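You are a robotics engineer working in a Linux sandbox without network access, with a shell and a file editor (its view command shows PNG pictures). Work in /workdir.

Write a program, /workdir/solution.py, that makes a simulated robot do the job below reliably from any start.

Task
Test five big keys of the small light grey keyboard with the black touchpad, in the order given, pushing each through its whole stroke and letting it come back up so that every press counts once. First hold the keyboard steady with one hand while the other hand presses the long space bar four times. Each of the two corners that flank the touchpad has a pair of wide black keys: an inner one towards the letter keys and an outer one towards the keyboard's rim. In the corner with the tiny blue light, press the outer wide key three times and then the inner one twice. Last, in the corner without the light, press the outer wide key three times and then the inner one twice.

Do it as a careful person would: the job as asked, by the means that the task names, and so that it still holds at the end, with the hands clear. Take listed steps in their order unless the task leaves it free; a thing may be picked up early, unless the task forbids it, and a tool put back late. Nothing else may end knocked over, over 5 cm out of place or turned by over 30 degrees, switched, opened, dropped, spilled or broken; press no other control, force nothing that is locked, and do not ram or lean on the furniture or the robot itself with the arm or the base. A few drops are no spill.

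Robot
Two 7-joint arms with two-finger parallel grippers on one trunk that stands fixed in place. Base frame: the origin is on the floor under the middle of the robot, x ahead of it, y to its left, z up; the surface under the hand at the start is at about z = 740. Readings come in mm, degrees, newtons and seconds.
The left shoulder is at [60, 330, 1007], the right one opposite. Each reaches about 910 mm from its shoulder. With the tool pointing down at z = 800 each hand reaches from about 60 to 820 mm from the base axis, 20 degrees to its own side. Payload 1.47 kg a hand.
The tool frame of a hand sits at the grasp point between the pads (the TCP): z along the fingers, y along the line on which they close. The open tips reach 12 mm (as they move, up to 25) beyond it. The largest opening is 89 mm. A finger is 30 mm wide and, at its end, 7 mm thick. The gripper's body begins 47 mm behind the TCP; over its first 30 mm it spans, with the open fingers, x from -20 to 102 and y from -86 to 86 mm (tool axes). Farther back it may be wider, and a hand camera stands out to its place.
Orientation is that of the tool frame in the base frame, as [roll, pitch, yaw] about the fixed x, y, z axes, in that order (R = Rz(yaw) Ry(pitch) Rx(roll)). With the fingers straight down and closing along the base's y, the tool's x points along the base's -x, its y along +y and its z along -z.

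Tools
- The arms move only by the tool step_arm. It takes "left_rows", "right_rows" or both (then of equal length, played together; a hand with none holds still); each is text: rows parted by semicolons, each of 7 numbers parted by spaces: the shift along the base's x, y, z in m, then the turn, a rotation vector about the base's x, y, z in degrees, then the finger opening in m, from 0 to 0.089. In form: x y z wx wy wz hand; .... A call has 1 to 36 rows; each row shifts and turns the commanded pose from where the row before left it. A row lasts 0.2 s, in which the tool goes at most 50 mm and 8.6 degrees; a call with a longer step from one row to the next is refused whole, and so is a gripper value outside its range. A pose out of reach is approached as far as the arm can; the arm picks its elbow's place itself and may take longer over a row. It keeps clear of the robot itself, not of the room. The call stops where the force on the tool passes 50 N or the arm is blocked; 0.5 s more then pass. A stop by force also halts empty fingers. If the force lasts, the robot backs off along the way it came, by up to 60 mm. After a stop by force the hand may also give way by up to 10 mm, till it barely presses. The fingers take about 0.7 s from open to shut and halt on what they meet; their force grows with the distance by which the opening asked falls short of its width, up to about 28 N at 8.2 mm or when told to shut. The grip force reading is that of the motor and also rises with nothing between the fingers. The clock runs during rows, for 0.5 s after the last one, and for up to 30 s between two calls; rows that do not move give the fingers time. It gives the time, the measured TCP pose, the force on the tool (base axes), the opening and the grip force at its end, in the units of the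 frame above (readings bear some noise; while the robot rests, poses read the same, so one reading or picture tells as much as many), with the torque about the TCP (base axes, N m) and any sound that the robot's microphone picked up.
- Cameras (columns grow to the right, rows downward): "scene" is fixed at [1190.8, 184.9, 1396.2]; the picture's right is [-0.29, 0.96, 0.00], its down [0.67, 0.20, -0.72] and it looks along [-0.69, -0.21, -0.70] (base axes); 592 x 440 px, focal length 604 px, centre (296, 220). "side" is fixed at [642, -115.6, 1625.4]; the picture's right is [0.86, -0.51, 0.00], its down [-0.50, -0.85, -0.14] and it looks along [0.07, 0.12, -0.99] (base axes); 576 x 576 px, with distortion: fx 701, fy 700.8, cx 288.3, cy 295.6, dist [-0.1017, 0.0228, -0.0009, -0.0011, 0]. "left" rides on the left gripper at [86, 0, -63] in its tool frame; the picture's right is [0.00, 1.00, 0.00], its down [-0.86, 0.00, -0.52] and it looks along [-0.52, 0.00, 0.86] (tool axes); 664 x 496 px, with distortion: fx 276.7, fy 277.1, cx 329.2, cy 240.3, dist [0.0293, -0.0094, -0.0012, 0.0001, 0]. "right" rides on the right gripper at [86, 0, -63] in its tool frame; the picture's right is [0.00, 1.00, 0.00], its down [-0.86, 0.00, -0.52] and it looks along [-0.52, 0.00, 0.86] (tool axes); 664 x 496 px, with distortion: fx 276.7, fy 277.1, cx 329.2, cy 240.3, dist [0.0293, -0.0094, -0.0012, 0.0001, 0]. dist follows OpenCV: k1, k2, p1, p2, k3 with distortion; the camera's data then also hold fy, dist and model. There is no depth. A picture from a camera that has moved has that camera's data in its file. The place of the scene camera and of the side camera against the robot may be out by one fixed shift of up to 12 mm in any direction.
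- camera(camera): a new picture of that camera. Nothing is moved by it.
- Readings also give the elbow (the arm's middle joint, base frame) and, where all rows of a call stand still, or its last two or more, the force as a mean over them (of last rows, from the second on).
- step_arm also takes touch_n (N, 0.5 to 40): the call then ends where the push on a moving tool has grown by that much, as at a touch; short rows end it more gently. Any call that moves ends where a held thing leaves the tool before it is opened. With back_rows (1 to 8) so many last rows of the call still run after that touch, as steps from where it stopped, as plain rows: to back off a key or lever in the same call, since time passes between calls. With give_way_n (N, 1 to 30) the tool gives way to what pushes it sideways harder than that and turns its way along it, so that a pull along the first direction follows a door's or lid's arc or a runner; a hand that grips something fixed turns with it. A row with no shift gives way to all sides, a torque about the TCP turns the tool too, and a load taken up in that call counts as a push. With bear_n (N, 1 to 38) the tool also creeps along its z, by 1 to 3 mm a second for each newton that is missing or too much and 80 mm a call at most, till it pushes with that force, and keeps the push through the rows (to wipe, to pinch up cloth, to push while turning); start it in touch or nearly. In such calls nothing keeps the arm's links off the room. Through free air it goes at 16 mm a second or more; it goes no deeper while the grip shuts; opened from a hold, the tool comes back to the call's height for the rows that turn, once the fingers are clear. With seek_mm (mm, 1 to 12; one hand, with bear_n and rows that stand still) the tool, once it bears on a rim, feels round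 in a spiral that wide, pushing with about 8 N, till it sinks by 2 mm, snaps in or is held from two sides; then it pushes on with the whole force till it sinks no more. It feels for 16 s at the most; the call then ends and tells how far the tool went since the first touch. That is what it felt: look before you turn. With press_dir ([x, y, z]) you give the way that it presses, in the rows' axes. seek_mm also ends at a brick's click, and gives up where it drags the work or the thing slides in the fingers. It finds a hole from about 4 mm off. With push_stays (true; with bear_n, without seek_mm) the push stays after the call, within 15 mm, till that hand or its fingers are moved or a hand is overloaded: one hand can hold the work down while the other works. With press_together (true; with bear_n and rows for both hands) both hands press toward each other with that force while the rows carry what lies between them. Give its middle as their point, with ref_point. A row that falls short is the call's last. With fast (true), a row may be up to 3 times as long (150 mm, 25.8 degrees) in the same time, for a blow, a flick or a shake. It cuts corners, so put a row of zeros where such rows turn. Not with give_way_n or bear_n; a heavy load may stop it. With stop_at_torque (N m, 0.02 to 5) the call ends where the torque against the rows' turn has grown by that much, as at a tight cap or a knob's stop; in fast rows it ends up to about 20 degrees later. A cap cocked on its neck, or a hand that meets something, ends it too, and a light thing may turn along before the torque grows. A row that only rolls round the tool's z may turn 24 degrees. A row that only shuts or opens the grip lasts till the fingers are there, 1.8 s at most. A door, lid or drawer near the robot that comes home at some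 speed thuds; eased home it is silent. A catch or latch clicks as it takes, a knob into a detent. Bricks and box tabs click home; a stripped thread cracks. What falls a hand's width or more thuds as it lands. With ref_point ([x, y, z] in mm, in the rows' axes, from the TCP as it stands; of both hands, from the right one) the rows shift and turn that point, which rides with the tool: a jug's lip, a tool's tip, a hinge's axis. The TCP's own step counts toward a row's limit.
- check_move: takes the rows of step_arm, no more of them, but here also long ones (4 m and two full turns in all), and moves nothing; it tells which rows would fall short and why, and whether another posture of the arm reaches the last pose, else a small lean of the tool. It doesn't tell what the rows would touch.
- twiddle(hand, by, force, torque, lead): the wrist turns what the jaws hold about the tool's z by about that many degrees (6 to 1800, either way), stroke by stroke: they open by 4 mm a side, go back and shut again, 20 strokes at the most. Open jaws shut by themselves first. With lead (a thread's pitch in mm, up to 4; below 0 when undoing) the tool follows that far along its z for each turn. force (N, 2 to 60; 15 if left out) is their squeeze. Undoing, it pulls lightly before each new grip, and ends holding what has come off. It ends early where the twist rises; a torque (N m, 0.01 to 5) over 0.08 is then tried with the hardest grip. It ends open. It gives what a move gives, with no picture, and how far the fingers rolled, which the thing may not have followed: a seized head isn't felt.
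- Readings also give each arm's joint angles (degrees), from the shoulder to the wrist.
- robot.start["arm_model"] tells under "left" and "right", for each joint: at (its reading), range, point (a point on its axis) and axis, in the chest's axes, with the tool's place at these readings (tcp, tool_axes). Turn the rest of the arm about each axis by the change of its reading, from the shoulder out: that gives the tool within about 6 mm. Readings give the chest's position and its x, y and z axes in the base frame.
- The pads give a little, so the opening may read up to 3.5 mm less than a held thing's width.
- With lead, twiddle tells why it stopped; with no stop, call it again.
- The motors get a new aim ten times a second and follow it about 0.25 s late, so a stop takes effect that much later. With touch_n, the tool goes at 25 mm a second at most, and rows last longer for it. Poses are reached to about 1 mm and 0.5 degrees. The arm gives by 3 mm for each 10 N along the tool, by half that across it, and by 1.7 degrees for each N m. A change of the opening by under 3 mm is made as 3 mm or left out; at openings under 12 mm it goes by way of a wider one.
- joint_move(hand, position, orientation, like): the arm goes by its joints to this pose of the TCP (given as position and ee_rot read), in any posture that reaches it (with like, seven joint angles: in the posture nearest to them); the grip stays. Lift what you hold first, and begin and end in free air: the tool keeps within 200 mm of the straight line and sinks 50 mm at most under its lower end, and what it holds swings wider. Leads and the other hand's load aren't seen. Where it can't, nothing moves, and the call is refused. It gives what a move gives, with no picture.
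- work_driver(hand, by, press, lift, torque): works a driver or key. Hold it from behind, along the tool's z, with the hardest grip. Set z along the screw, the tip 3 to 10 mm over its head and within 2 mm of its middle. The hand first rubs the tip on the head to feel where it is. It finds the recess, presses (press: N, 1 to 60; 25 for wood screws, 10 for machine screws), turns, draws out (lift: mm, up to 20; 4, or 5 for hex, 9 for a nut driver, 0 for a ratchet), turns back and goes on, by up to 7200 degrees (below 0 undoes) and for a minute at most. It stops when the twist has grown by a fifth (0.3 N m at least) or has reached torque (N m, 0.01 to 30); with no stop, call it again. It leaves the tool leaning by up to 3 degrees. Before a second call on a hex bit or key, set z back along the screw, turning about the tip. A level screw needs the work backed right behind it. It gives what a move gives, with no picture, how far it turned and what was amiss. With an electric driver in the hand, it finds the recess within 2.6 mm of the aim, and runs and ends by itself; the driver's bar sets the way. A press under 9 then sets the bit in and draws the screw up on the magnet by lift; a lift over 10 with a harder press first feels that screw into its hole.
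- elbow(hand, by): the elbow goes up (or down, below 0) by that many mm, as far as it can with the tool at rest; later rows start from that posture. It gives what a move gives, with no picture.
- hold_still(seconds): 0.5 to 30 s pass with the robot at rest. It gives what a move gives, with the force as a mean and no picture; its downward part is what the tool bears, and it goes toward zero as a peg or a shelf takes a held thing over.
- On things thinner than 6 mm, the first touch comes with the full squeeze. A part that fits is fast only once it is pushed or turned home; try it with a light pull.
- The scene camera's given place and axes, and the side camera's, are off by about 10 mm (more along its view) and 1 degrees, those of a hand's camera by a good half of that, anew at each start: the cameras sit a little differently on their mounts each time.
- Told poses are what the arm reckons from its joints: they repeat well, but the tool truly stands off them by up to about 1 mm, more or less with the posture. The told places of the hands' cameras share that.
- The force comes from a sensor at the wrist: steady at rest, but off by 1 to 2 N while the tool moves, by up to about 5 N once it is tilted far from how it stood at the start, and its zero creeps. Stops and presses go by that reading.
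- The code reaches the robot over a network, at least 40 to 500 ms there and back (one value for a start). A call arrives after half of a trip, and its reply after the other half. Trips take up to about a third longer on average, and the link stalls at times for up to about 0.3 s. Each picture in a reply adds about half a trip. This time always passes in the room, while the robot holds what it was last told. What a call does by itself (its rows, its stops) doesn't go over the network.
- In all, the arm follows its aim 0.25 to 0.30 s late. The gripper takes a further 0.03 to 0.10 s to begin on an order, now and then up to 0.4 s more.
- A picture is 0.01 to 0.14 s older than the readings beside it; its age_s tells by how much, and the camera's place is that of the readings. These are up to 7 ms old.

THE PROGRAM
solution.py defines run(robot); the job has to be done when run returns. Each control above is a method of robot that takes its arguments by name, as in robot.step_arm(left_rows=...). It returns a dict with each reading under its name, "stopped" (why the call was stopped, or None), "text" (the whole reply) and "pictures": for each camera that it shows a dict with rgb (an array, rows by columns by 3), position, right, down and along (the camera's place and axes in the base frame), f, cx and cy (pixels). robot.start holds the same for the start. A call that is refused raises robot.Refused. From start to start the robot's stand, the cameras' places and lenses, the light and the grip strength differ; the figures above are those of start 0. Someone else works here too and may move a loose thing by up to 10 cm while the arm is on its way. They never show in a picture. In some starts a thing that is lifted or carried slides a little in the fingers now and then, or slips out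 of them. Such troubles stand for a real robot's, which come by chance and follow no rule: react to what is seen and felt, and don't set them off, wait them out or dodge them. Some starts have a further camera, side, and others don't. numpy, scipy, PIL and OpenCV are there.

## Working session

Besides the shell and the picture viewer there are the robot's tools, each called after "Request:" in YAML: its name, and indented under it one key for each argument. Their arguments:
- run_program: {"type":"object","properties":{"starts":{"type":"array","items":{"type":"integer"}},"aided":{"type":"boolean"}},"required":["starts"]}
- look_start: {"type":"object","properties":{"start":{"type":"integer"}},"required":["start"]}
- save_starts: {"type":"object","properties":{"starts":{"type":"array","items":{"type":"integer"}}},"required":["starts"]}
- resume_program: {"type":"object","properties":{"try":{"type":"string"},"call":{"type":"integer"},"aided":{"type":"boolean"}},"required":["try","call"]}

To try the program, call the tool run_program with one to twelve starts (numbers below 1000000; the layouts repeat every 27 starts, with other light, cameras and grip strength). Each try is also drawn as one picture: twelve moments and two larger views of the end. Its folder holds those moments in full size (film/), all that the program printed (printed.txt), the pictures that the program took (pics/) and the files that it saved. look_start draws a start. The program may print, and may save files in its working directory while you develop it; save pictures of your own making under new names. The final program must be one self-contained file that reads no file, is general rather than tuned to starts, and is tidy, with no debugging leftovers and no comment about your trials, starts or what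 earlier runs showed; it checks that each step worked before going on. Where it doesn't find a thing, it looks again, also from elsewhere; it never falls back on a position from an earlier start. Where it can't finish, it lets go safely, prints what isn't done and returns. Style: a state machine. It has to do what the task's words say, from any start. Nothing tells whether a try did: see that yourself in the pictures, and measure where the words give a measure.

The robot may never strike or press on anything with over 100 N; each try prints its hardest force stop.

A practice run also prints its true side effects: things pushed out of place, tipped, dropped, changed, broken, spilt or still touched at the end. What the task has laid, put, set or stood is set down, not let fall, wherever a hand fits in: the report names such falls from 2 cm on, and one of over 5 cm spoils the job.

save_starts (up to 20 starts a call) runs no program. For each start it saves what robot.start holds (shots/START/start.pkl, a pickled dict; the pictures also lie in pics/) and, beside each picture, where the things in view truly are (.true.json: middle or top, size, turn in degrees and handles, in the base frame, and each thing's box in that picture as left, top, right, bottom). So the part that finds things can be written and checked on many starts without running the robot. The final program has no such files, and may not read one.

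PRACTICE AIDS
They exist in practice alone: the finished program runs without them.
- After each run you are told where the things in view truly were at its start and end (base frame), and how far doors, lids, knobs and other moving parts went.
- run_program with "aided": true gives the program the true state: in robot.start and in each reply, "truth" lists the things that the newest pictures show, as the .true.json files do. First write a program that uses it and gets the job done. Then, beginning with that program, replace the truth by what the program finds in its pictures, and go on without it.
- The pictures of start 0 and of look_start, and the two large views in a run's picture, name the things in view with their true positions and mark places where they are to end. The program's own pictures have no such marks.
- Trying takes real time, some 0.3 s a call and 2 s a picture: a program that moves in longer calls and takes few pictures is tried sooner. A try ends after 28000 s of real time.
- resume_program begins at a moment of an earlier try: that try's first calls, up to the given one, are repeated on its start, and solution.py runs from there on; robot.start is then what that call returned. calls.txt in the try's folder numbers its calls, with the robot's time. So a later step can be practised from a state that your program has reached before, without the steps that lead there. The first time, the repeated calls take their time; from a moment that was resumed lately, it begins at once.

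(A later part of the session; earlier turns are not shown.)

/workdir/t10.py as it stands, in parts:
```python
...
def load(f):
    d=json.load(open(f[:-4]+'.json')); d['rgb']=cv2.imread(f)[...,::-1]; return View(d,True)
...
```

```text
outer key of the lit corner: press 1 of 3, 9.1 N at the bottom
outer key of the lit corner: press 2 of 3, 8.4 N at the bottom
outer key of the lit corner: press 3 of 3, 8.2 N at the bottom
inner key of the lit corner: press 1 of 2, 9.2 N at the bottom
inner key of the lit corner: press 2 of 2, 8.1 N at the bottom
outer key of the unlit corner: press 1 of 3, 8.6 N at the bottom
outer key of the unlit corner: press 2 of 3, 9.0 N at the bottom
outer key of the unlit corner: press 3 of 3, 9.0 N at the bottom
inner key of the unlit corner: press 1 of 2, 9.5 N at the bottom
inner key of the unlit corner: press 2 of 2, 7.9 N at the bottom
All five keys are tested.

start 48211: the program ran to its end; ended at 164 s after 131 calls; force stops 0; side effects: none; picture: runs/027_start48211/film.png
truly, at the start (base frame, mm): mini keyboard middle [704.0, -47.0, 746.0], turned -124.0 degrees; space key middle [672.0, -26.0, 754.0], slid to -0.0 (shut 0.0, open 1.0); play key middle [759.0, -24.0, 754.0], slid to -0.0 (shut 0.0, open 1.0); stop key middle [745.0, -18.0, 754.0], slid to -0.0 (shut 0.0, open 1.0); copy key middle [703.0, -107.0, 754.0], slid to -0.0 (shut 0.0, open 1.0); mute key middle [692.0, -96.0, 754.0], slid to -0.0 (shut 0.0, open 1.0); memory stick middle [515.0, -382.0, 775.0], turned -90.0 degrees; usb hub middle [515.0, -410.0, 749.0], turned -90.0 degrees; reversing camera lead middle [633.0, -127.0, 744.0]; up arrow key middle [646.0, -82.0, 754.0], slid to -0.0 (shut 0.0, open 1.0); slash key middle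 [654.0, -88.0, 754.0], slid to -0.0 (shut 0.0, open 1.0); fn key middle [688.0, -2.0, 754.0], slid to -0.0 (shut 0.0, open 1.0); alt key middle [696.0, 9.0, 754.0], slid to -0.0 (shut 0.0, open 1.0); ctrl key middle [704.0, 21.0, 754.0], slid to -0.0 (shut 0.0, open 1.0); enter key middle [645.0, -66.0, 754.0], slid to -0.0 (shut 0.0, open 1.0); del key middle [657.0, -49.0, 754.0], slid to -0.0 (shut 0.0, open 1.0)
truly, at the end (base frame, mm): mini keyboard middle [705.0, -47.0, 746.0], turned -124.0 degrees; space key middle [673.0, -25.0, 754.0], slid to -0.0 (shut 0.0, open 1.0); play key middle [760.0, -23.0, 754.0], slid to -0.0 (shut 0.0, open 1.0); stop key middle [746.0, -17.0, 754.0], slid to -0.0 (shut 0.0, open 1.0); copy key middle [704.0, -106.0, 754.0], slid to -0.0 (shut 0.0, open 1.0); mute key middle [693.0, -95.0, 754.0], slid to -0.0 (shut 0.0, open 1.0); touch screen middle [691.0, -333.0, 765.0], turned -94.0 degrees; memory stick middle [515.0, -382.0, 775.0], turned -90.0 degrees; reversing camera lead middle [633.0, -127.0, 744.0]; equals key middle [671.0, -98.0, 754.0], slid to -0.0 (shut 0.0, open 1.0); close bracket key middle [663.0, -93.0, 754.0], slid to -0.0 (shut 0.0, open 1.0); slash key middle [655.0, -87.0, 754.0], slid to -0.0 (shut 0.0, open 1.0); up arrow key middle [647.0, -82.0, 754.0], slid to -0.0 (shut 0.0, open 1.0); minus key middle [677.0, -89.0, 754.0], slid to -0.0 (shut 0.0, open 1.0); open bracket key middle [669.0, -83.0, 754.0], slid to -0.0 (shut 0.0, open 1.0); quote key middle [661.0, -78.0, 754.0], slid to -0.0 (shut 0.0, open 1.0)
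truly, parts that move: space key slides from 0 (shut) to 1 (open) mm: -0 at the start, -0 to 1 on the way, -0 at the end; play key slides from 0 (shut) to 1 (open) mm: -0 at the start, -0 to 1 on the way, -0 at the end; stop key slides from 0 (shut) to 1 (open) mm: -0 at the start, -0 to 1 on the way, -0 at the end; copy key slides from 0 (shut) to 1 (open) mm: -0 at the start, -0 to 1 on the way, -0 at the end; mute key slides from 0 (shut) to 1 (open) mm: -0 at the start, -0 to 1 on the way, -0 at the end; up arrow key slides from 0 (shut) to 1 (open) mm: -0 at the start, -0 to -0 on the way, -0 at the end; slash key slides from 0 (shut) to 1 (open) mm: -0 at the start, -0 to -0 on the way, -0 at the end; fn key slides from 0 (shut) to 1 (open) mm: -0 at the start, -0 to -0 on the way, -0 at the end
space bar: press 1 of 4, 10.0 N at the bottom
space bar: press 2 of 4, 8.7 N at the bottom
space bar: press 3 of 4, 9.6 N at the bottom
space bar: press 4 of 4, 8.8 N at the bottom
outer key of the lit corner: press 1 of 3, 7.1 N at the bottom
outer key of the lit corner: press 2 of 3, 8.4 N at the bottom
outer key of the lit corner: press 3 of 3, 9.6 N at the bottom
inner key of the lit corner: press 1 of 2, 9.1 N at the bottom
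inner key of the lit corner: press 2 of 2, 10.3 N at the bottom
outer key of the unlit corner: press 1 of 3, 8.2 N at the bottom
outer key of the unlit corner: press 2 of 3, 7.7 N at the bottom
outer key of the unlit corner: press 3 of 3, 9.1 N at the bottom
inner key of the unlit corner: press 1 of 2, 9.4 N at the bottom
inner key of the unlit corner: press 2 of 2, 9.1 N at the bottom
All five keys are tested.

start 90017: the program ran to its end; ended at 253 s after 166 calls; force stops 0; side effects: none; picture: runs/027_start90017/film.png
truly, at the start (base frame, mm): mini keyboard middle [754.0, 3.0, 746.0], turned -124.0 degrees; space key middle [722.0, 24.0, 754.0], slid to -0.0 (shut 0.0, open 1.0); play key middle [809.0, 26.0, 754.0], slid to -0.0 (shut 0.0, open 1.0); stop key middle [795.0, 32.0, 754.0], slid to -0.0 (shut 0.0, open 1.0); copy key middle [753.0, -57.0, 754.0], slid to -0.0 (shut 0.0, open 1.0); mute key middle [742.0, -46.0, 754.0], slid to -0.0 (shut 0.0, open 1.0); memory stick middle [565.0, -332.0, 775.0], turned -90.0 degrees; usb hub middle [565.0, -360.0, 749.0], turned -90.0 degrees; reversing camera lead middle [683.0, -77.0, 744.0]; touch screen middle [741.0, -283.0, 765.0], turned -94.0 degrees; up arrow key middle [696.0, -32.0, 754.0], slid to -0.0 (shut 0.0, open 1.0); slash key middle [704.0, -38.0, 754.0], slid to -0.0 (shut 0.0, open 1.0); close bracket key middle [712.0, -43.0, 754.0], slid to -0.0 (shut 0.0, open 1.0); equals key middle [720.0, -48.0, 754.0], slid to -0.0 (shut 0.0, open 1.0); enter key middle [695.0, -16.0, 754.0], slid to -0.0 (shut 0.0, open 1.0); forward arrow key middle [702.0, -23.0, 754.0], slid to -0.0 (shut 0.0, open 1.0)
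truly, at the end (base frame, mm): mini keyboard middle [754.0, 3.0, 746.0], turned -124.0 degrees; space key middle [723.0, 24.0, 754.0], slid to -0.0 (shut 0.0, open 1.0); play key middle [809.0, 26.0, 754.0], slid to -0.0 (shut 0.0, open 1.0); stop key middle [795.0, 32.0, 754.0], slid to -0.0 (shut 0.0, open 1.0); copy key middle [753.0, -57.0, 754.0], slid to -0.0 (shut 0.0, open 1.0); mute key middle [743.0, -46.0, 754.0], slid to -0.0 (shut 0.0, open 1.0); memory stick middle [565.0, -332.0, 775.0], turned -90.0 degrees; touch screen middle [741.0, -283.0, 765.0], turned -94.0 degrees; usb hub middle [565.0, -360.0, 749.0], turned -90.0 degrees; reversing camera lead middle [683.0, -77.0, 744.0]; coiled black cable middle [808.0, 153.0, 747.0]; equals key middle [720.0, -48.0, 754.0], slid to -0.0 (shut 0.0, open 1.0); ctrl key middle [754.0, 71.0, 754.0], slid to -0.0 (shut 0.0, open 1.0); close bracket key middle [712.0, -43.0, 754.0], slid to -0.0 (shut 0.0, open 1.0); slash key middle [704.0, -38.0, 754.0], slid to -0.0 (shut 0.0, open 1.0); up arrow key middle [696.0, -32.0, 754.0], slid to -0.0 (shut 0.0, open 1.0)
truly, parts that move: space key slides from 0 (shut) to 1 (open) mm: -0 at the start, -0 to 1 on the way, -0 at the end; play key slides from 0 (shut) to 1 (open) mm: -0 at the start, -0 to 1 on the way, -0 at the end; stop key slides from 0 (shut) to 1 (open) mm: -0 at the start, -0 to 1 on the way, -0 at the end; copy key slides from 0 (shut) to 1 (open) mm: -0 at the start, -0 to 1 on the way, -0 at the end; mute key slides from 0 (shut) to 1 (open) mm: -0 at the start, -0 to 1 on the way, -0 at the end; up arrow key slides from 0 (shut) to 1 (open) mm: -0 at the start, -0 to -0 on the way, -0 at the end; slash key slides from 0 (shut) to 1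 (open) mm: -0 at the start, -0 to -0 on the way, -0 at the end; close bracket key slides from 0 (shut) to 1 (open) mm: -0 at the start, -0 to -0 on the way, -0 at the end
calibrate: joint_move was refused: it found no way there; nothing moved
space bar: press 1 of 4, 6.7 N at the bottom
space bar: press 2 of 4, 6.4 N at the bottom
space bar: press 3 of 4, 7.4 N at the bottom
space bar: press 4 of 4, 9.3 N at the bottom
outer key of the lit corner: press 1 of 3, 10.0 N at the bottom
outer key of the lit corner: press 2 of 3, 8.1 N at the bottom
outer key of the lit corner: press 3 of 3, 7.7 N at the bottom
inner key of the lit corner: press 1 of 2, 8.7 N at the bottom
inner key of the lit corner: press 2 of 2, 8.3 N at the bottom
outer key of the unlit corner: press 1 of 3, 9.1 N at the bottom
outer key of the unlit corner: press 2 of 3, 8.4 N at the bottom
outer key of the unlit corner: press 3 of 3, 10.1 N at the bottom
inner key of the unlit corner: press 1 of 2, 9.9 N at the bottom
inner key of the unlit corner: press 2 of 2, 8.6 N at the bottom
All five keys are tested.

start 271828: the program ran to its end; ended at 205 s after 131 calls; force stops 0; side effects: none; picture: runs/027_start271828/film.png
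truly, at the start (base frame, mm): mini keyboard middle [754.0, 3.0, 746.0], turned -124.0 degrees; space key middle [722.0, 24.0, 754.0], slid to -0.0 (shut 0.0, open 1.0); play key middle [809.0, 26.0, 754.0], slid to -0.0 (shut 0.0, open 1.0); stop key middle [795.0, 32.0, 754.0], slid to -0.0 (shut 0.0, open 1.0); copy key middle [753.0, -57.0, 754.0], slid to -0.0 (shut 0.0, open 1.0); mute key middle [742.0, -46.0, 754.0], slid to -0.0 (shut 0.0, open 1.0); memory stick middle [565.0, -332.0, 775.0], turned -90.0 degrees; usb hub middle [565.0, -360.0, 749.0], turned -90.0 degrees; reversing camera lead middle [683.0, -77.0, 744.0]; touch screen middle [741.0, -283.0, 765.0], turned -94.0 degrees; up arrow key middle [696.0, -32.0, 754.0], slid to -0.0 (shut 0.0, open 1.0); slash key middle [704.0, -38.0, 754.0], slid to -0.0 (shut 0.0, open 1.0); close bracket key middle [712.0, -43.0, 754.0], slid to -0.0 (shut 0.0, open 1.0); equals key middle [720.0, -48.0, 754.0], slid to -0.0 (shut 0.0, open 1.0); enter key middle [695.0, -16.0, 754.0], slid to -0.0 (shut 0.0, open 1.0); forward arrow key middle [702.0, -23.0, 754.0], slid to -0.0 (shut 0.0, open 1.0)
truly, at the end (base frame, mm): mini keyboard middle [755.0, 3.0, 746.0], turned -124.0 degrees; space key middle [723.0, 24.0, 754.0], slid to -0.0 (shut 0.0, open 1.0); play key middle [810.0, 26.0, 754.0], slid to -0.0 (shut 0.0, open 1.0); stop key middle [796.0, 32.0, 754.0], slid to -0.0 (shut 0.0, open 1.0); copy key middle [754.0, -57.0, 754.0], slid to -0.0 (shut 0.0, open 1.0); mute key middle [743.0, -46.0, 754.0], slid to -0.0 (shut 0.0, open 1.0); memory stick middle [565.0, -332.0, 775.0], turned -90.0 degrees; usb hub middle [565.0, -360.0, 749.0], turned -90.0 degrees; touch screen middle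 [741.0, -283.0, 765.0], turned -94.0 degrees; reversing camera lead middle [683.0, -77.0, 744.0]; coiled black cable middle [808.0, 153.0, 747.0]; ctrl key middle [754.0, 71.0, 754.0], slid to -0.0 (shut 0.0, open 1.0); equals key middle [721.0, -49.0, 754.0], slid to -0.0 (shut 0.0, open 1.0); close bracket key middle [713.0, -43.0, 754.0], slid to -0.0 (shut 0.0, open 1.0); slash key middle [705.0, -38.0, 754.0], slid to -0.0 (shut 0.0, open 1.0); up arrow key middle [697.0, -32.0, 754.0], slid to -0.0 (shut 0.0, open 1.0)
truly, parts that move: space key slides from 0 (shut) to 1 (open) mm: -0 at the start, -0 to 1 on the way, -0 at the end; play key slides from 0 (shut) to 1 (open) mm: -0 at the start, -0 to 1 on the way, -0 at the end; stop key slides from 0 (shut) to 1 (open) mm: -0 at the start, -0 to 1 on the way, -0 at the end; copy key slides from 0 (shut) to 1 (open) mm: -0 at the start, -0 to 1 on the way, -0 at the end; mute key slides from 0 (shut) to 1 (open) mm: -0 at the start, -0 to 1 on the way, -0 at the end; up arrow key slides from 0 (shut) to 1 (open) mm: -0 at the start, -0 to -0 on the way, -0 at the end; slash key slides from 0 (shut) to 1 (open) mm: -0 at the start, -0 to -0 on the way, -0 at the end; close bracket key slides from 0 (shut) to 1 (open) mm: -0 at the start, -0 to -0 on the way, -0 at the end
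space bar: press 1 of 4, 7.9 N at the bottom
space bar: press 2 of 4, 9.0 N at the bottom
space bar: press 3 of 4, 8.1 N at the bottom
space bar: press 4 of 4, 9.2 N at the bottom
outer key of the lit corner: press 1 of 3, 9.2 N at the bottom
outer key of the lit corner: press 2 of 3, 9.2 N at the bottom
outer key of the lit corner: press 3 of 3, 8.6 N at the bottom
inner key of the lit corner: press 1 of 2, 8.5 N at the bottom
inner key of the lit corner: press 2 of 2, 8.2 N at the bottom
outer key of the unlit corner: press 1 of 3, 9.0 N at the bottom
outer key of the unlit corner: press 2 of 3, 7.2 N at the bottom
outer key of the unlit corner: press 3 of 3, 7.6 N at the bottom
inner key of the unlit corner: press 1 of 2, 8.6 N at the bottom
inner key of the unlit corner: press 2 of 2, 8.6 N at the bottom
All five keys are tested.

start 555555: the program ran to its end; ended at 154 s after 131 calls; force stops 0; side effects: none; picture: runs/027_start555555/film.png
truly, at the start (base frame, mm): mini keyboard middle [804.0, -47.0, 746.0], turned -124.0 degrees; space key middle [772.0, -26.0, 754.0], slid to -0.0 (shut 0.0, open 1.0); play key middle [859.0, -24.0, 754.0], slid to -0.0 (shut 0.0, open 1.0); stop key middle [845.0, -18.0, 754.0], slid to -0.0 (shut 0.0, open 1.0); copy key middle [803.0, -107.0, 754.0], slid to -0.0 (shut 0.0, open 1.0); mute key middle [792.0, -96.0, 754.0], slid to -0.0 (shut 0.0, open 1.0); memory stick middle [615.0, -382.0, 775.0], turned -90.0 degrees; usb hub middle [615.0, -410.0, 749.0], turned -90.0 degrees; touch screen middle [791.0, -333.0, 765.0], turned -94.0 degrees; reversing camera lead middle [733.0, -127.0, 744.0]; up arrow key middle [746.0, -82.0, 754.0], slid to -0.0 (shut 0.0, open 1.0); slash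 key middle [754.0, -88.0, 754.0], slid to -0.0 (shut 0.0, open 1.0); close bracket key middle [762.0, -93.0, 754.0], slid to -0.0 (shut 0.0, open 1.0); equals key middle [770.0, -98.0, 754.0], slid to -0.0 (shut 0.0, open 1.0); enter key middle [745.0, -66.0, 754.0], slid to -0.0 (shut 0.0, open 1.0); forward arrow key middle [752.0, -73.0, 754.0], slid to -0.0 (shut 0.0, open 1.0)
truly, at the end (base frame, mm): mini keyboard middle [805.0, -47.0, 746.0], turned -124.0 degrees; space key middle [773.0, -25.0, 754.0], slid to -0.0 (shut 0.0, open 1.0); play key middle [860.0, -23.0, 754.0], slid to -0.0 (shut 0.0, open 1.0); stop key middle [846.0, -18.0, 754.0], slid to -0.0 (shut 0.0, open 1.0); copy key middle [804.0, -106.0, 754.0], slid to -0.0 (shut 0.0, open 1.0); mute key middle [793.0, -95.0, 754.0], slid to -0.0 (shut 0.0, open 1.0); memory stick middle [615.0, -382.0, 775.0], turned -90.0 degrees; usb hub middle [615.0, -410.0, 749.0], turned -90.0 degrees; reversing camera lead middle [733.0, -127.0, 744.0]; touch screen middle [791.0, -333.0, 765.0], turned -94.0 degrees; up arrow key middle [747.0, -82.0, 754.0], slid to -0.0 (shut 0.0, open 1.0); slash key middle [755.0, -87.0, 754.0], slid to -0.0 (shut 0.0, open 1.0); close bracket key middle [763.0, -93.0, 754.0], slid to -0.0 (shut 0.0, open 1.0); equals key middle [771.0, -98.0, 754.0], slid to -0.0 (shut 0.0, open 1.0); forward arrow key middle [753.0, -73.0, 754.0], slid to -0.0 (shut 0.0, open 1.0); enter key middle [746.0, -66.0, 754.0], slid to -0.0 (shut 0.0, open 1.0)
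truly, parts that move: space key slides from 0 (shut) to 1 (open) mm: -0 at the start, -0 to 1 on the way, -0 at the end; play key slides from 0 (shut) to 1 (open) mm: -0 at the start, -0 to 1 on the way, -0 at the end; stop key slides from 0 (shut) to 1 (open) mm: -0 at the start, -0 to 1 on the way, -0 at the end; copy key slides from 0 (shut) to 1 (open) mm: -0 at the start, -0 to 1 on the way, -0 at the end; mute key slides from 0 (shut) to 1 (open) mm: -0 at the start, -0 to 1 on the way, -0 at the end; up arrow key slides from 0 (shut) to 1 (open) mm: -0 at the start, -0 to -0 on the way, -0 at the end; slash key slides from 0 (shut) to 1 (open) mm: -0 at the start, -0 to -0 on the way, -0 at the end; close bracket key slides from 0 (shut) to 1 (open) mm: -0 at the start, -0 to -0 on the way, -0 at the end
space bar: press 1 of 4, 8.4 N at the bottom
space bar: press 2 of 4, 8.4 N at the bottom
space bar: press 3 of 4, 9.2 N at the bottom
space bar: press 4 of 4, 8.9 N at the bottom
outer key of the lit corner: press 1 of 3, 8.5 N at the bottom
outer key of the lit corner: press 2 of 3, 7.7 N at the bottom
outer key of the lit corner: press 3 of 3, 7.9 N at the bottom
inner key of the lit corner: press 1 of 2, 8.4 N at the bottom
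inner key of the lit corner: press 2 of 2, 6.5 N at the bottom
outer key of the unlit corner: press 1 of 3, 9.1 N at the bottom
outer key of the unlit corner: press 2 of 3, 7.6 N at the bottom
outer key of the unlit corner: press 3 of 3, 8.7 N at the bottom
inner key of the unlit corner: press 1 of 2, 8.0 N at the bottom
inner key of the unlit corner: press 2 of 2, 8.2 N at the bottom
All five keys are tested.

start 613007: the program ran to its end; ended at 162 s after 132 calls; force stops 0; side effects: none; picture: runs/027_start613007/film.png
truly, at the start (base frame, mm): mini keyboard middle [754.0, 3.0, 746.0], turned -124.0 degrees; space key middle [722.0, 24.0, 754.0], slid to -0.0 (shut 0.0, open 1.0); play key middle [809.0, 26.0, 754.0], slid to -0.0 (shut 0.0, open 1.0); stop key middle [795.0, 32.0, 754.0], slid to -0.0 (shut 0.0, open 1.0); copy key middle [753.0, -57.0, 754.0], slid to -0.0 (shut 0.0, open 1.0); mute key middle [742.0, -46.0, 754.0], slid to -0.0 (shut 0.0, open 1.0); memory stick middle [565.0, -332.0, 775.0], turned -90.0 degrees; reversing camera lead middle [683.0, -77.0, 744.0]; usb hub middle [565.0, -360.0, 749.0], turned -90.0 degrees; up arrow key middle [696.0, -32.0, 754.0], slid to -0.0 (shut 0.0, open 1.0); slash key middle [704.0, -38.0, 754.0], slid to -0.0 (shut 0.0, open 1.0); close bracket key middle [712.0, -43.0, 754.0], slid to -0.0 (shut 0.0, open 1.0); equals key middle [720.0, -48.0, 754.0], slid to -0.0 (shut 0.0, open 1.0); enter key middle [695.0, -16.0, 754.0], slid to -0.0 (shut 0.0, open 1.0); forward arrow key middle [702.0, -23.0, 754.0], slid to -0.0 (shut 0.0, open 1.0); quote key middle [710.0, -28.0, 754.0], slid to -0.0 (shut 0.0, open 1.0)
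truly, at the end (base frame, mm): mini keyboard middle [755.0, 3.0, 746.0], turned -124.0 degrees; space key middle [723.0, 24.0, 754.0], slid to -0.0 (shut 0.0, open 1.0); play key middle [810.0, 26.0, 754.0], slid to -0.0 (shut 0.0, open 1.0); stop key middle [796.0, 32.0, 754.0], slid to -0.0 (shut 0.0, open 1.0); copy key middle [754.0, -57.0, 754.0], slid to -0.0 (shut 0.0, open 1.0); mute key middle [743.0, -46.0, 754.0], slid to -0.0 (shut 0.0, open 1.0); memory stick middle [565.0, -332.0, 775.0], turned -90.0 degrees; touch screen middle [741.0, -283.0, 765.0], turned -94.0 degrees; usb hub middle [565.0, -360.0, 749.0], turned -90.0 degrees; reversing camera lead middle [683.0, -77.0, 744.0]; coiled black cable middle [808.0, 153.0, 747.0]; equals key middle [721.0, -48.0, 754.0], slid to -0.0 (shut 0.0, open 1.0); close bracket key middle [713.0, -43.0, 754.0], slid to -0.0 (shut 0.0, open 1.0); ctrl key middle [754.0, 71.0, 754.0], slid to -0.0 (shut 0.0, open 1.0); slash key middle [705.0, -38.0, 754.0], slid to -0.0 (shut 0.0, open 1.0); up arrow key middle [697.0, -32.0, 754.0], slid to -0.0 (shut 0.0, open 1.0)
truly, parts that move: space key slides from 0 (shut) to 1 (open) mm: -0 at the start, -0 to 1 on the way, -0 at the end; play key slides from 0 (shut) to 1 (open) mm: -0 at the start, -0 to 1 on the way, -0 at the end; stop key slides from 0 (shut) to 1 (open) mm: -0 at the start, -0 to 1 on the way, -0 at the end; copy key slides from 0 (shut) to 1 (open) mm: -0 at the start, -0 to 1 on the way, -0 at the end; mute key slides from 0 (shut) to 1 (open) mm: -0 at the start, -0 to 1 on the way, -0 at the end; up arrow key slides from 0 (shut) to 1 (open) mm: -0 at the start, -0 to -0 on the way, -0 at the end; slash key slides from 0 (shut) to 1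 (open) mm: -0 at the start, -0 to -0 on the way, -0 at the end; close bracket key slides from 0 (shut) to 1 (open) mm: -0 at the start, -0 to -0 on the way, -0 at the end
space bar: press 1 of 4, 8.9 N at the bottom
space bar: press 2 of 4, 8.9 N at the bottom
space bar: press 3 of 4, 9.2 N at the bottom
space bar: press 4 of 4, 8.9 N at the bottom
outer key of the lit corner: press 1 of 3, 8.4 N at the bottom
outer key of the lit corner: press 2 of 3, 7.0 N at the bottom
outer key of the lit corner: press 3 of 3, 8.5 N at the bottom
inner key of the lit corner: press 1 of 2, 8.4 N at the bottom
inner key of the lit corner: press 2 of 2, 6.5 N at the bottom
outer key of the unlit corner: press 1 of 3, 10.3 N at the bottom
outer key of the unlit corner: press 2 of 3, 8.4 N at the bottom
outer key of the unlit corner: press 3 of 3, 7.9 N at the bottom
inner key of the unlit corner: press 1 of 2, 8.7 N at the bottom
inner key of the unlit corner: press 2 of 2, 7.7 N at the bottom
All five keys are tested.

start 804121: the program ran to its end; ended at 213 s after 131 calls; force stops 0; side effects: none; picture: runs/027_start804121/film.png
truly, at the start (base frame, mm): mini keyboard middle [704.0, -47.0, 746.0], turned -124.0 degrees; space key middle [672.0, -26.0, 754.0], slid to -0.0 (shut 0.0, open 1.0); play key middle [759.0, -24.0, 754.0], slid to -0.0 (shut 0.0, open 1.0); stop key middle [745.0, -18.0, 754.0], slid to -0.0 (shut 0.0, open 1.0); copy key middle [703.0, -107.0, 754.0], slid to -0.0 (shut 0.0, open 1.0); mute key middle [692.0, -96.0, 754.0], slid to -0.0 (shut 0.0, open 1.0); memory stick middle [515.0, -382.0, 775.0], turned -90.0 degrees; del key middle [657.0, -49.0, 754.0], slid to -0.0 (shut 0.0, open 1.0); fn key middle [688.0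, -2.0, 754.0], slid to -0.0 (shut 0.0, open 1.0); enter key middle [645.0, -66.0, 754.0], slid to -0.0 (shut 0.0, open 1.0); alt key middle [696.0, 9.0, 754.0], slid to -0.0 (shut 0.0, open 1.0); ctrl key middle [704.0, 21.0, 754.0], slid to -0.0 (shut 0.0, open 1.0); letter m key middle [677.0, -36.0, 754.0], slid to -0.0 (shut 0.0, open 1.0); comma key middle [671.0, -45.0, 754.0], slid to -0.0 (shut 0.0, open 1.0); letter n key middle [684.0, -27.0, 754.0], slid to -0.0 (shut 0.0, open 1.0); dot key middle [665.0, -54.0, 754.0], slid to -0.0 (shut 0.0, open 1.0)
truly, at the end (base frame, mm): mini keyboard middle [705.0, -47.0, 746.0], turned -124.0 degrees; space key middle [674.0, -25.0, 754.0], slid to -0.0 (shut 0.0, open 1.0); play key middle [760.0, -23.0, 754.0], slid to -0.0 (shut 0.0, open 1.0); stop key middle [746.0, -17.0, 754.0], slid to -0.0 (shut 0.0, open 1.0); copy key middle [704.0, -106.0, 754.0], slid to -0.0 (shut 0.0, open 1.0); mute key middle [693.0, -95.0, 754.0], slid to -0.0 (shut 0.0, open 1.0); touch screen middle [691.0, -333.0, 765.0], turned -94.0 degrees; memory stick middle [515.0, -382.0, 775.0], turned -90.0 degrees; reversing camera lead middle [633.0, -127.0, 744.0]; equals key middle [671.0, -98.0, 754.0], slid to -0.0 (shut 0.0, open 1.0); close bracket key middle [663.0, -93.0, 754.0], slid to -0.0 (shut 0.0, open 1.0); slash key middle [655.0, -87.0, 754.0], slid to -0.0 (shut 0.0, open 1.0); up arrow key middle [647.0, -82.0, 754.0], slid to -0.0 (shut 0.0, open 1.0); minus key middle [677.0, -89.0, 754.0], slid to -0.0 (shut 0.0, open 1.0); open bracket key middle [670.0, -83.0, 754.0], slid to -0.0 (shut 0.0, open 1.0); quote key middle [662.0, -78.0, 754.0], slid to -0.0 (shut 0.0, open 1.0)
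truly, parts that move: space key slides from 0 (shut) to 1 (open) mm: -0 at the start, -0 to 1 on the way, -0 at the end; play key slides from 0 (shut) to 1 (open) mm: -0 at the start, -0 to 1 on the way, -0 at the end; stop key slides from 0 (shut) to 1 (open) mm: -0 at the start, -0 to 1 on the way, -0 at the end; copy key slides from 0 (shut) to 1 (open) mm: -0 at the start, -0 to 1 on the way, -0 at the end; mute key slides from 0 (shut) to 1 (open) mm: -0 at the start, -0 to 1 on the way, -0 at the end; del key slides from 0 (shut) to 1 (open) mm: -0 at the start, -0 to -0 on the way, -0 at the end; fn key slides from 0 (shut) to 1 (open) mm: -0 at the start, -0 to -0 on the way, -0 at the end; enter key slides from 0 (shut) to 1 (open) mm: -0 at the start, -0 to -0 on the way, -0 at the end
space bar: press 1 of 4, 9.0 N at the bottom
space bar: press 2 of 4, 9.4 N at the bottom
space bar: press 3 of 4, 9.2 N at the bottom
space bar: press 4 of 4, 8.6 N at the bottom
outer key of the lit corner: press 1 of 3, 9.4 N at the bottom
outer key of the lit corner: press 2 of 3, 9.2 N at the bottom
outer key of the lit corner: press 3 of 3, 8.7 N at the bottom
inner key of the lit corner: press 1 of 2, 8.9 N at the bottom
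inner key of the lit corner: press 2 of 2, 8.5 N at the bottom
outer key of the unlit corner: press 1 of 3, 10.0 N at the bottom
outer key of the unlit corner: press 2 of 3, 9.5 N at the bottom
outer key of the unlit corner: press 3 of 3, 9.9 N at the bottom
inner key of the unlit corner: press 1 of 2, 10.1 N at the bottom
inner key of the unlit corner: press 2 of 2, 9.5 N at the bottom
All five keys are tested.

start 999331: the program ran to its end; ended at 179 s after 131 calls; force stops 0; side effects: none; picture: runs/027_start999331/film.png
truly, at the start (base frame, mm): mini keyboard middle [704.0, -47.0, 746.0], turned -124.0 degrees; space key middle [672.0, -26.0, 754.0], slid to -0.0 (shut 0.0, open 1.0); play key middle [759.0, -24.0, 754.0], slid to -0.0 (shut 0.0, open 1.0); stop key middle [745.0, -18.0, 754.0], slid to -0.0 (shut 0.0, open 1.0); copy key middle [703.0, -107.0, 754.0], slid to -0.0 (shut 0.0, open 1.0); mute key middle [692.0, -96.0, 754.0], slid to -0.0 (shut 0.0, open 1.0); memory stick middle [515.0, -382.0, 775.0], turned -90.0 degrees; usb hub middle [515.0, -410.0, 749.0], turned -90.0 degrees; reversing camera lead middle [633.0, -127.0, 744.0]; touch screen middle [691.0, -333.0, 765.0], turned -94.0 degrees; coiled black cable middle [758.0, 103.0, 747.0]; up arrow key middle [646.0, -82.0, 754.0], slid to -0.0 (shut 0.0, open 1.0); slash key middle [654.0, -88.0, 754.0], slid to -0.0 (shut 0.0, open 1.0); close bracket key middle [662.0, -93.0, 754.0], slid to -0.0 (shut 0.0, open 1.0); equals key middle [670.0, -98.0, 754.0], slid to -0.0 (shut 0.0, open 1.0); ctrl key middle [704.0, 21.0, 754.0], slid to -0.0 (shut 0.0, open 1.0)
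truly, at the end (base frame, mm): mini keyboard middle [705.0, -47.0, 746.0], turned -124.0 degrees; space key middle [673.0, -25.0, 754.0], slid to -0.0 (shut 0.0, open 1.0); play key middle [760.0, -23.0, 754.0], slid to -0.0 (shut 0.0, open 1.0); stop key middle [746.0, -17.0, 754.0], slid to -0.0 (shut 0.0, open 1.0); copy key middle [704.0, -106.0, 754.0], slid to -0.0 (shut 0.0, open 1.0); mute key middle [693.0, -95.0, 754.0], slid to -0.0 (shut 0.0, open 1.0); touch screen middle [691.0, -333.0, 765.0], turned -94.0 degrees; memory stick middle [515.0, -382.0, 775.0], turned -90.0 degrees; reversing camera lead middle [633.0, -127.0, 744.0]; equals key middle [671.0, -98.0, 754.0], slid to -0.0 (shut 0.0, open 1.0); close bracket key middle [663.0, -93.0, 754.0], slid to -0.0 (shut 0.0, open 1.0); slash key middle [655.0, -87.0, 754.0], slid to -0.0 (shut 0.0, open 1.0); up arrow key middle [647.0, -82.0, 754.0], slid to -0.0 (shut 0.0, open 1.0); minus key middle [677.0, -89.0, 754.0], slid to -0.0 (shut 0.0, open 1.0); open bracket key middle [669.0, -83.0, 754.0], slid to -0.0 (shut 0.0, open 1.0); quote key middle [661.0, -78.0, 754.0], slid to -0.0 (shut 0.0, open 1.0)
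truly, parts that move: space key slides from 0 (shut) to 1 (open) mm: -0 at the start, -0 to 1 on the way, -0 at the end; play key slides from 0 (shut) to 1 (open) mm: -0 at the start, -0 to 1 on the way, -0 at the end; stop key slides from 0 (shut) to 1 (open) mm: -0 at the start, -0 to 1 on the way, -0 at the end; copy key slides from 0 (shut) to 1 (open) mm: -0 at the start, -0 to 1 on the way, -0 at the end; mute key slides from 0 (shut) to 1 (open) mm: -0 at the start, -0 to 1 on the way, -0 at the end; up arrow key slides from 0 (shut) to 1 (open) mm: -0 at the start, -0 to -0 on the way, -0 at the end; slash key slides from 0 (shut) to 1 (open) mm: -0 at the start, -0 to -0 on the way, -0 at the end; close bracket key slides from 0 (shut) to 1 (open) mm: -0 at the start, -0 to -0 on the way, -0 at the end
space bar: press 1 of 4, 7.7 N at the bottom
space bar: press 2 of 4, 8.8 N at the bottom
space bar: press 3 of 4, 8.7 N at the bottom
space bar: press 4 of 4, 9.8 N at the bottom
outer key of the lit corner: press 1 of 3, 9.2 N at the bottom
outer key of the lit corner: press 2 of 3, 7.7 N at the bottom
outer key of the lit corner: press 3 of 3, 9.2 N at the bottom
inner key of the lit corner: press 1 of 2, 9.1 N at the bottom
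inner key of the lit corner: press 2 of 2, 9.1 N at the bottom
outer key of the unlit corner: press 1 of 3, 8.4 N at the bottom
outer key of the unlit corner: press 2 of 3, 9.2 N at the bottom
outer key of the unlit corner: press 3 of 3, 9.6 N at the bottom
inner key of the unlit corner: press 1 of 2, 10.2 N at the bottom
inner key of the unlit corner: press 2 of 2, 10.4 N at the bottom
All five keys are tested.
```

```bash
cd /workdir; ls runs/027_start90017/pics | tail -12; cat runs/027_start90017/pics/$(ls runs/027_start90017/pics | grep json | tail -1); echo; cat > /tmp/order.py <<'E'
import glob, json, os, numpy as np
far = dict(space=(772,-26), play=(859,-24), stop=(845,-18), copy=(803,-107), mute=(792,-96), hold=None)
lay = {"far":(0,0), "mid":(-50,50), "near":(-100,0)}
which = {}
for n in (216,219,222,243,555555): which[n]="far"
for n in (200,202,204,206,208,210,212,213,1371,7342,90017,271828,613007): which[n]="mid"
for n in (201,203,205,207,209,211,31415,48211,804121,999331): which[n]="near"
for d in sorted(glob.glob("runs/02[457]_start*")):
    n=int(d.split("start")[1]); off=np.array(lay[which[n]]); seq=[]
    for f in sorted(glob.glob(d+"/pics/*.json")):
        if not ("left" in f or "right" in f) or "true" in f: continue
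        c=json.load(open(f)); c=c.get("camera",c) if "position" not in c else c
        R=np.array([c["right"],c["down"],c["along"]]).T
        T=np.array([[0,1,0],[-.857,0,-.515],[-.515,0,.857]]).T
        axes=R@T.T
        tip=np.array(c["position"])+axes@(np.array([-14.7,0,24])-[86,0,-63])
        if tip[2]<764:
            k=min((k for k in far if far[k]), key=lambda k:np.linalg.norm(np.array(far[k])+off-tip[:2]))
            e=np.linalg.norm(np.array(far[k])+off-tip[:2])
            seq.append(f"{os.path.basename(f).split('_')[1][0]}:{k if e<9 else 'case'}")
    print(n, " ".join(seq))
E
python /tmp/order.py
```

```text
165_right.json
165_right.png
168_right.json
168_right.png
171_right.json
171_right.png
182_right.json
182_right.png
185_right.json
185_right.png
189_right.json
189_right.png
{"position": [740.9, -44.1, 890.7], "right": [0.3838, -0.9234, 0.0027], "down": [-0.8739, -0.3642, -0.3219], "along": [0.2983, 0.1212, -0.9468], "f": 276.7, "cx": 329.2, "cy": 240.3, "fy": 277.1, "dist": [0.0293, -0.0094, -0.0012, 0.0001, 0], "model": "radial", "age_s": 0.079}
200 r:case l:space l:play l:stop r:copy r:mute
201 r:case l:space r:play r:stop r:copy r:mute
202 r:case l:space l:play l:stop r:copy r:mute
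203 r:case l:space r:play r:stop r:copy r:mute
204 r:case l:space l:play l:stop r:copy r:mute
205 r:case l:space r:play r:stop r:copy r:mute
206 r:case l:space l:play l:stop r:copy r:mute
207 r:case l:space r:play r:stop r:copy r:mute
208 r:case l:space l:play l:stop r:copy r:mute
209 r:case l:space r:play r:stop r:copy r:mute
210 r:case l:space l:play l:stop r:copy r:mute
211 r:case l:space r:play r:stop r:copy r:mute
212 r:case l:space l:play l:stop r:copy r:mute
213 r:case l:space l:play l:stop r:copy r:mute
216 r:case l:space r:play r:stop r:copy r:mute
219 r:case l:space r:play r:stop r:copy r:mute
222 r:case l:space r:play r:stop r:copy r:mute
243 r:case l:space r:play r:stop r:copy r:mute
1371 r:case l:space l:play l:stop r:copy r:mute
271828 r:case l:space l:play l:stop r:copy r:mute
31415 r:case l:space r:play r:stop r:copy r:mute
48211 r:case l:space r:play r:stop r:copy r:mute
555555 r:case l:space r:play r:stop r:copy r:mute
613007 r:case l:space l:play l:stop r:copy r:mute
7342 r:case l:space l:play l:stop r:copy r:mute
804121 r:case l:space r:play r:stop r:copy r:mute
90017 r:case l:space l:play l:stop r:copy r:mute
999331 r:case l:space r:play r:stop r:copy r:mute
```

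```bash
cd /workdir; python - <<'E'
import glob,cv2,numpy as np
fs=[f for f in sorted(glob.glob("runs/027_start90017/pics/*.png")) if "left" in f or "right" in f]
pick=[fs[-15],fs[-11],fs[-10],fs[-4]]
print(pick)
ims=[cv2.imread(f) for f in pick]
cv2.imwrite("/workdir/check_final.png",np.vstack([np.hstack(ims[:2]),np.hstack(ims[2:])]))
E
cmp solution.py runs/027_start90017/solution.py && echo identical
```

```text
['runs/027_start90017/pics/103_left.png', 'runs/027_start90017/pics/133_left.png', 'runs/027_start90017/pics/137_left.png', 'runs/027_start90017/pics/171_right.png']
identical
```

View /workdir/check_final.png

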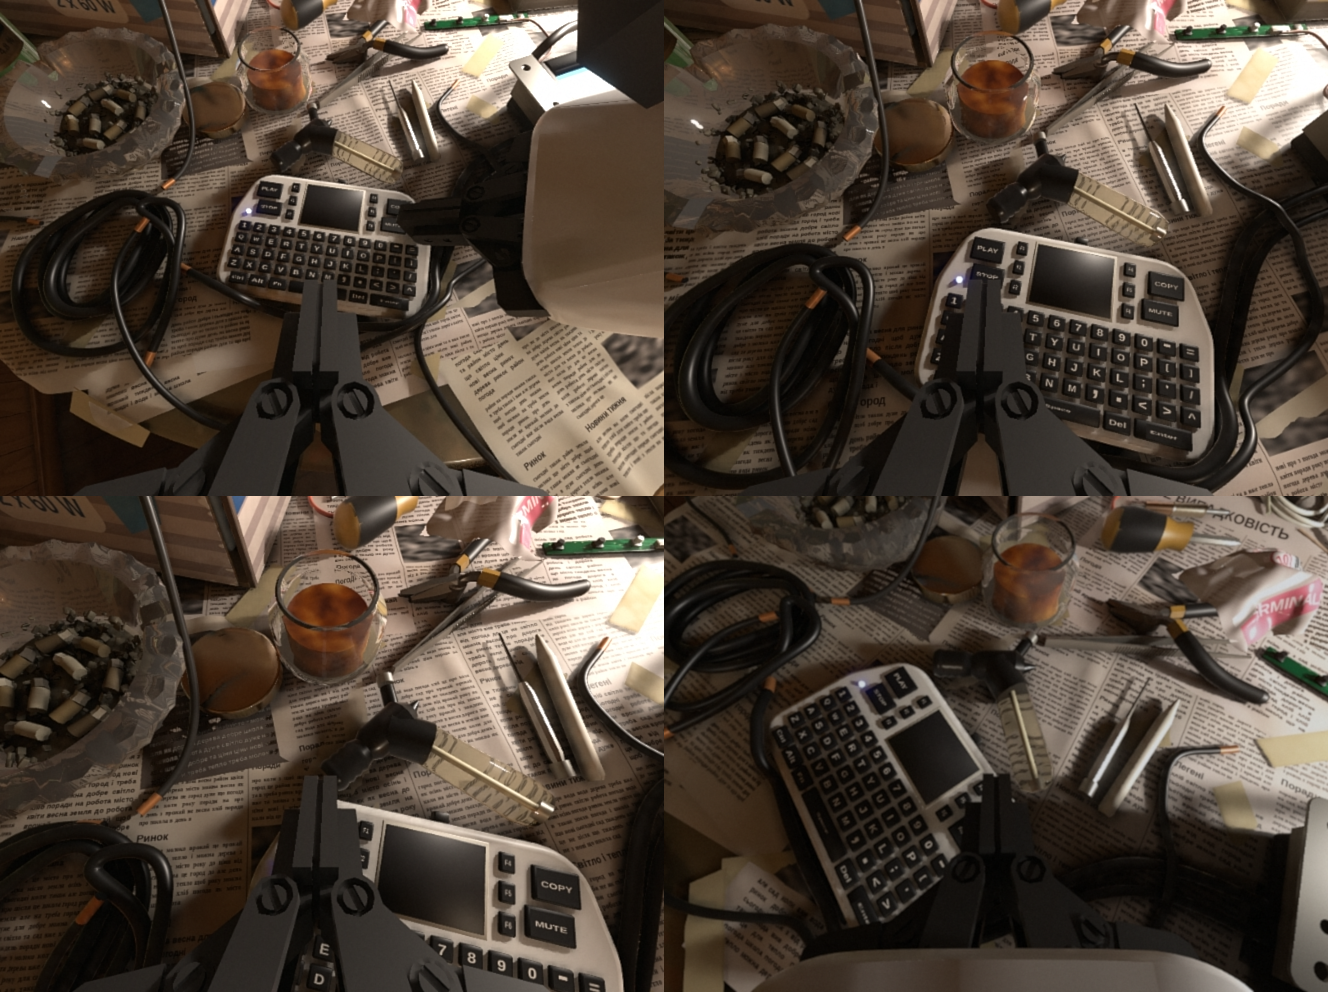

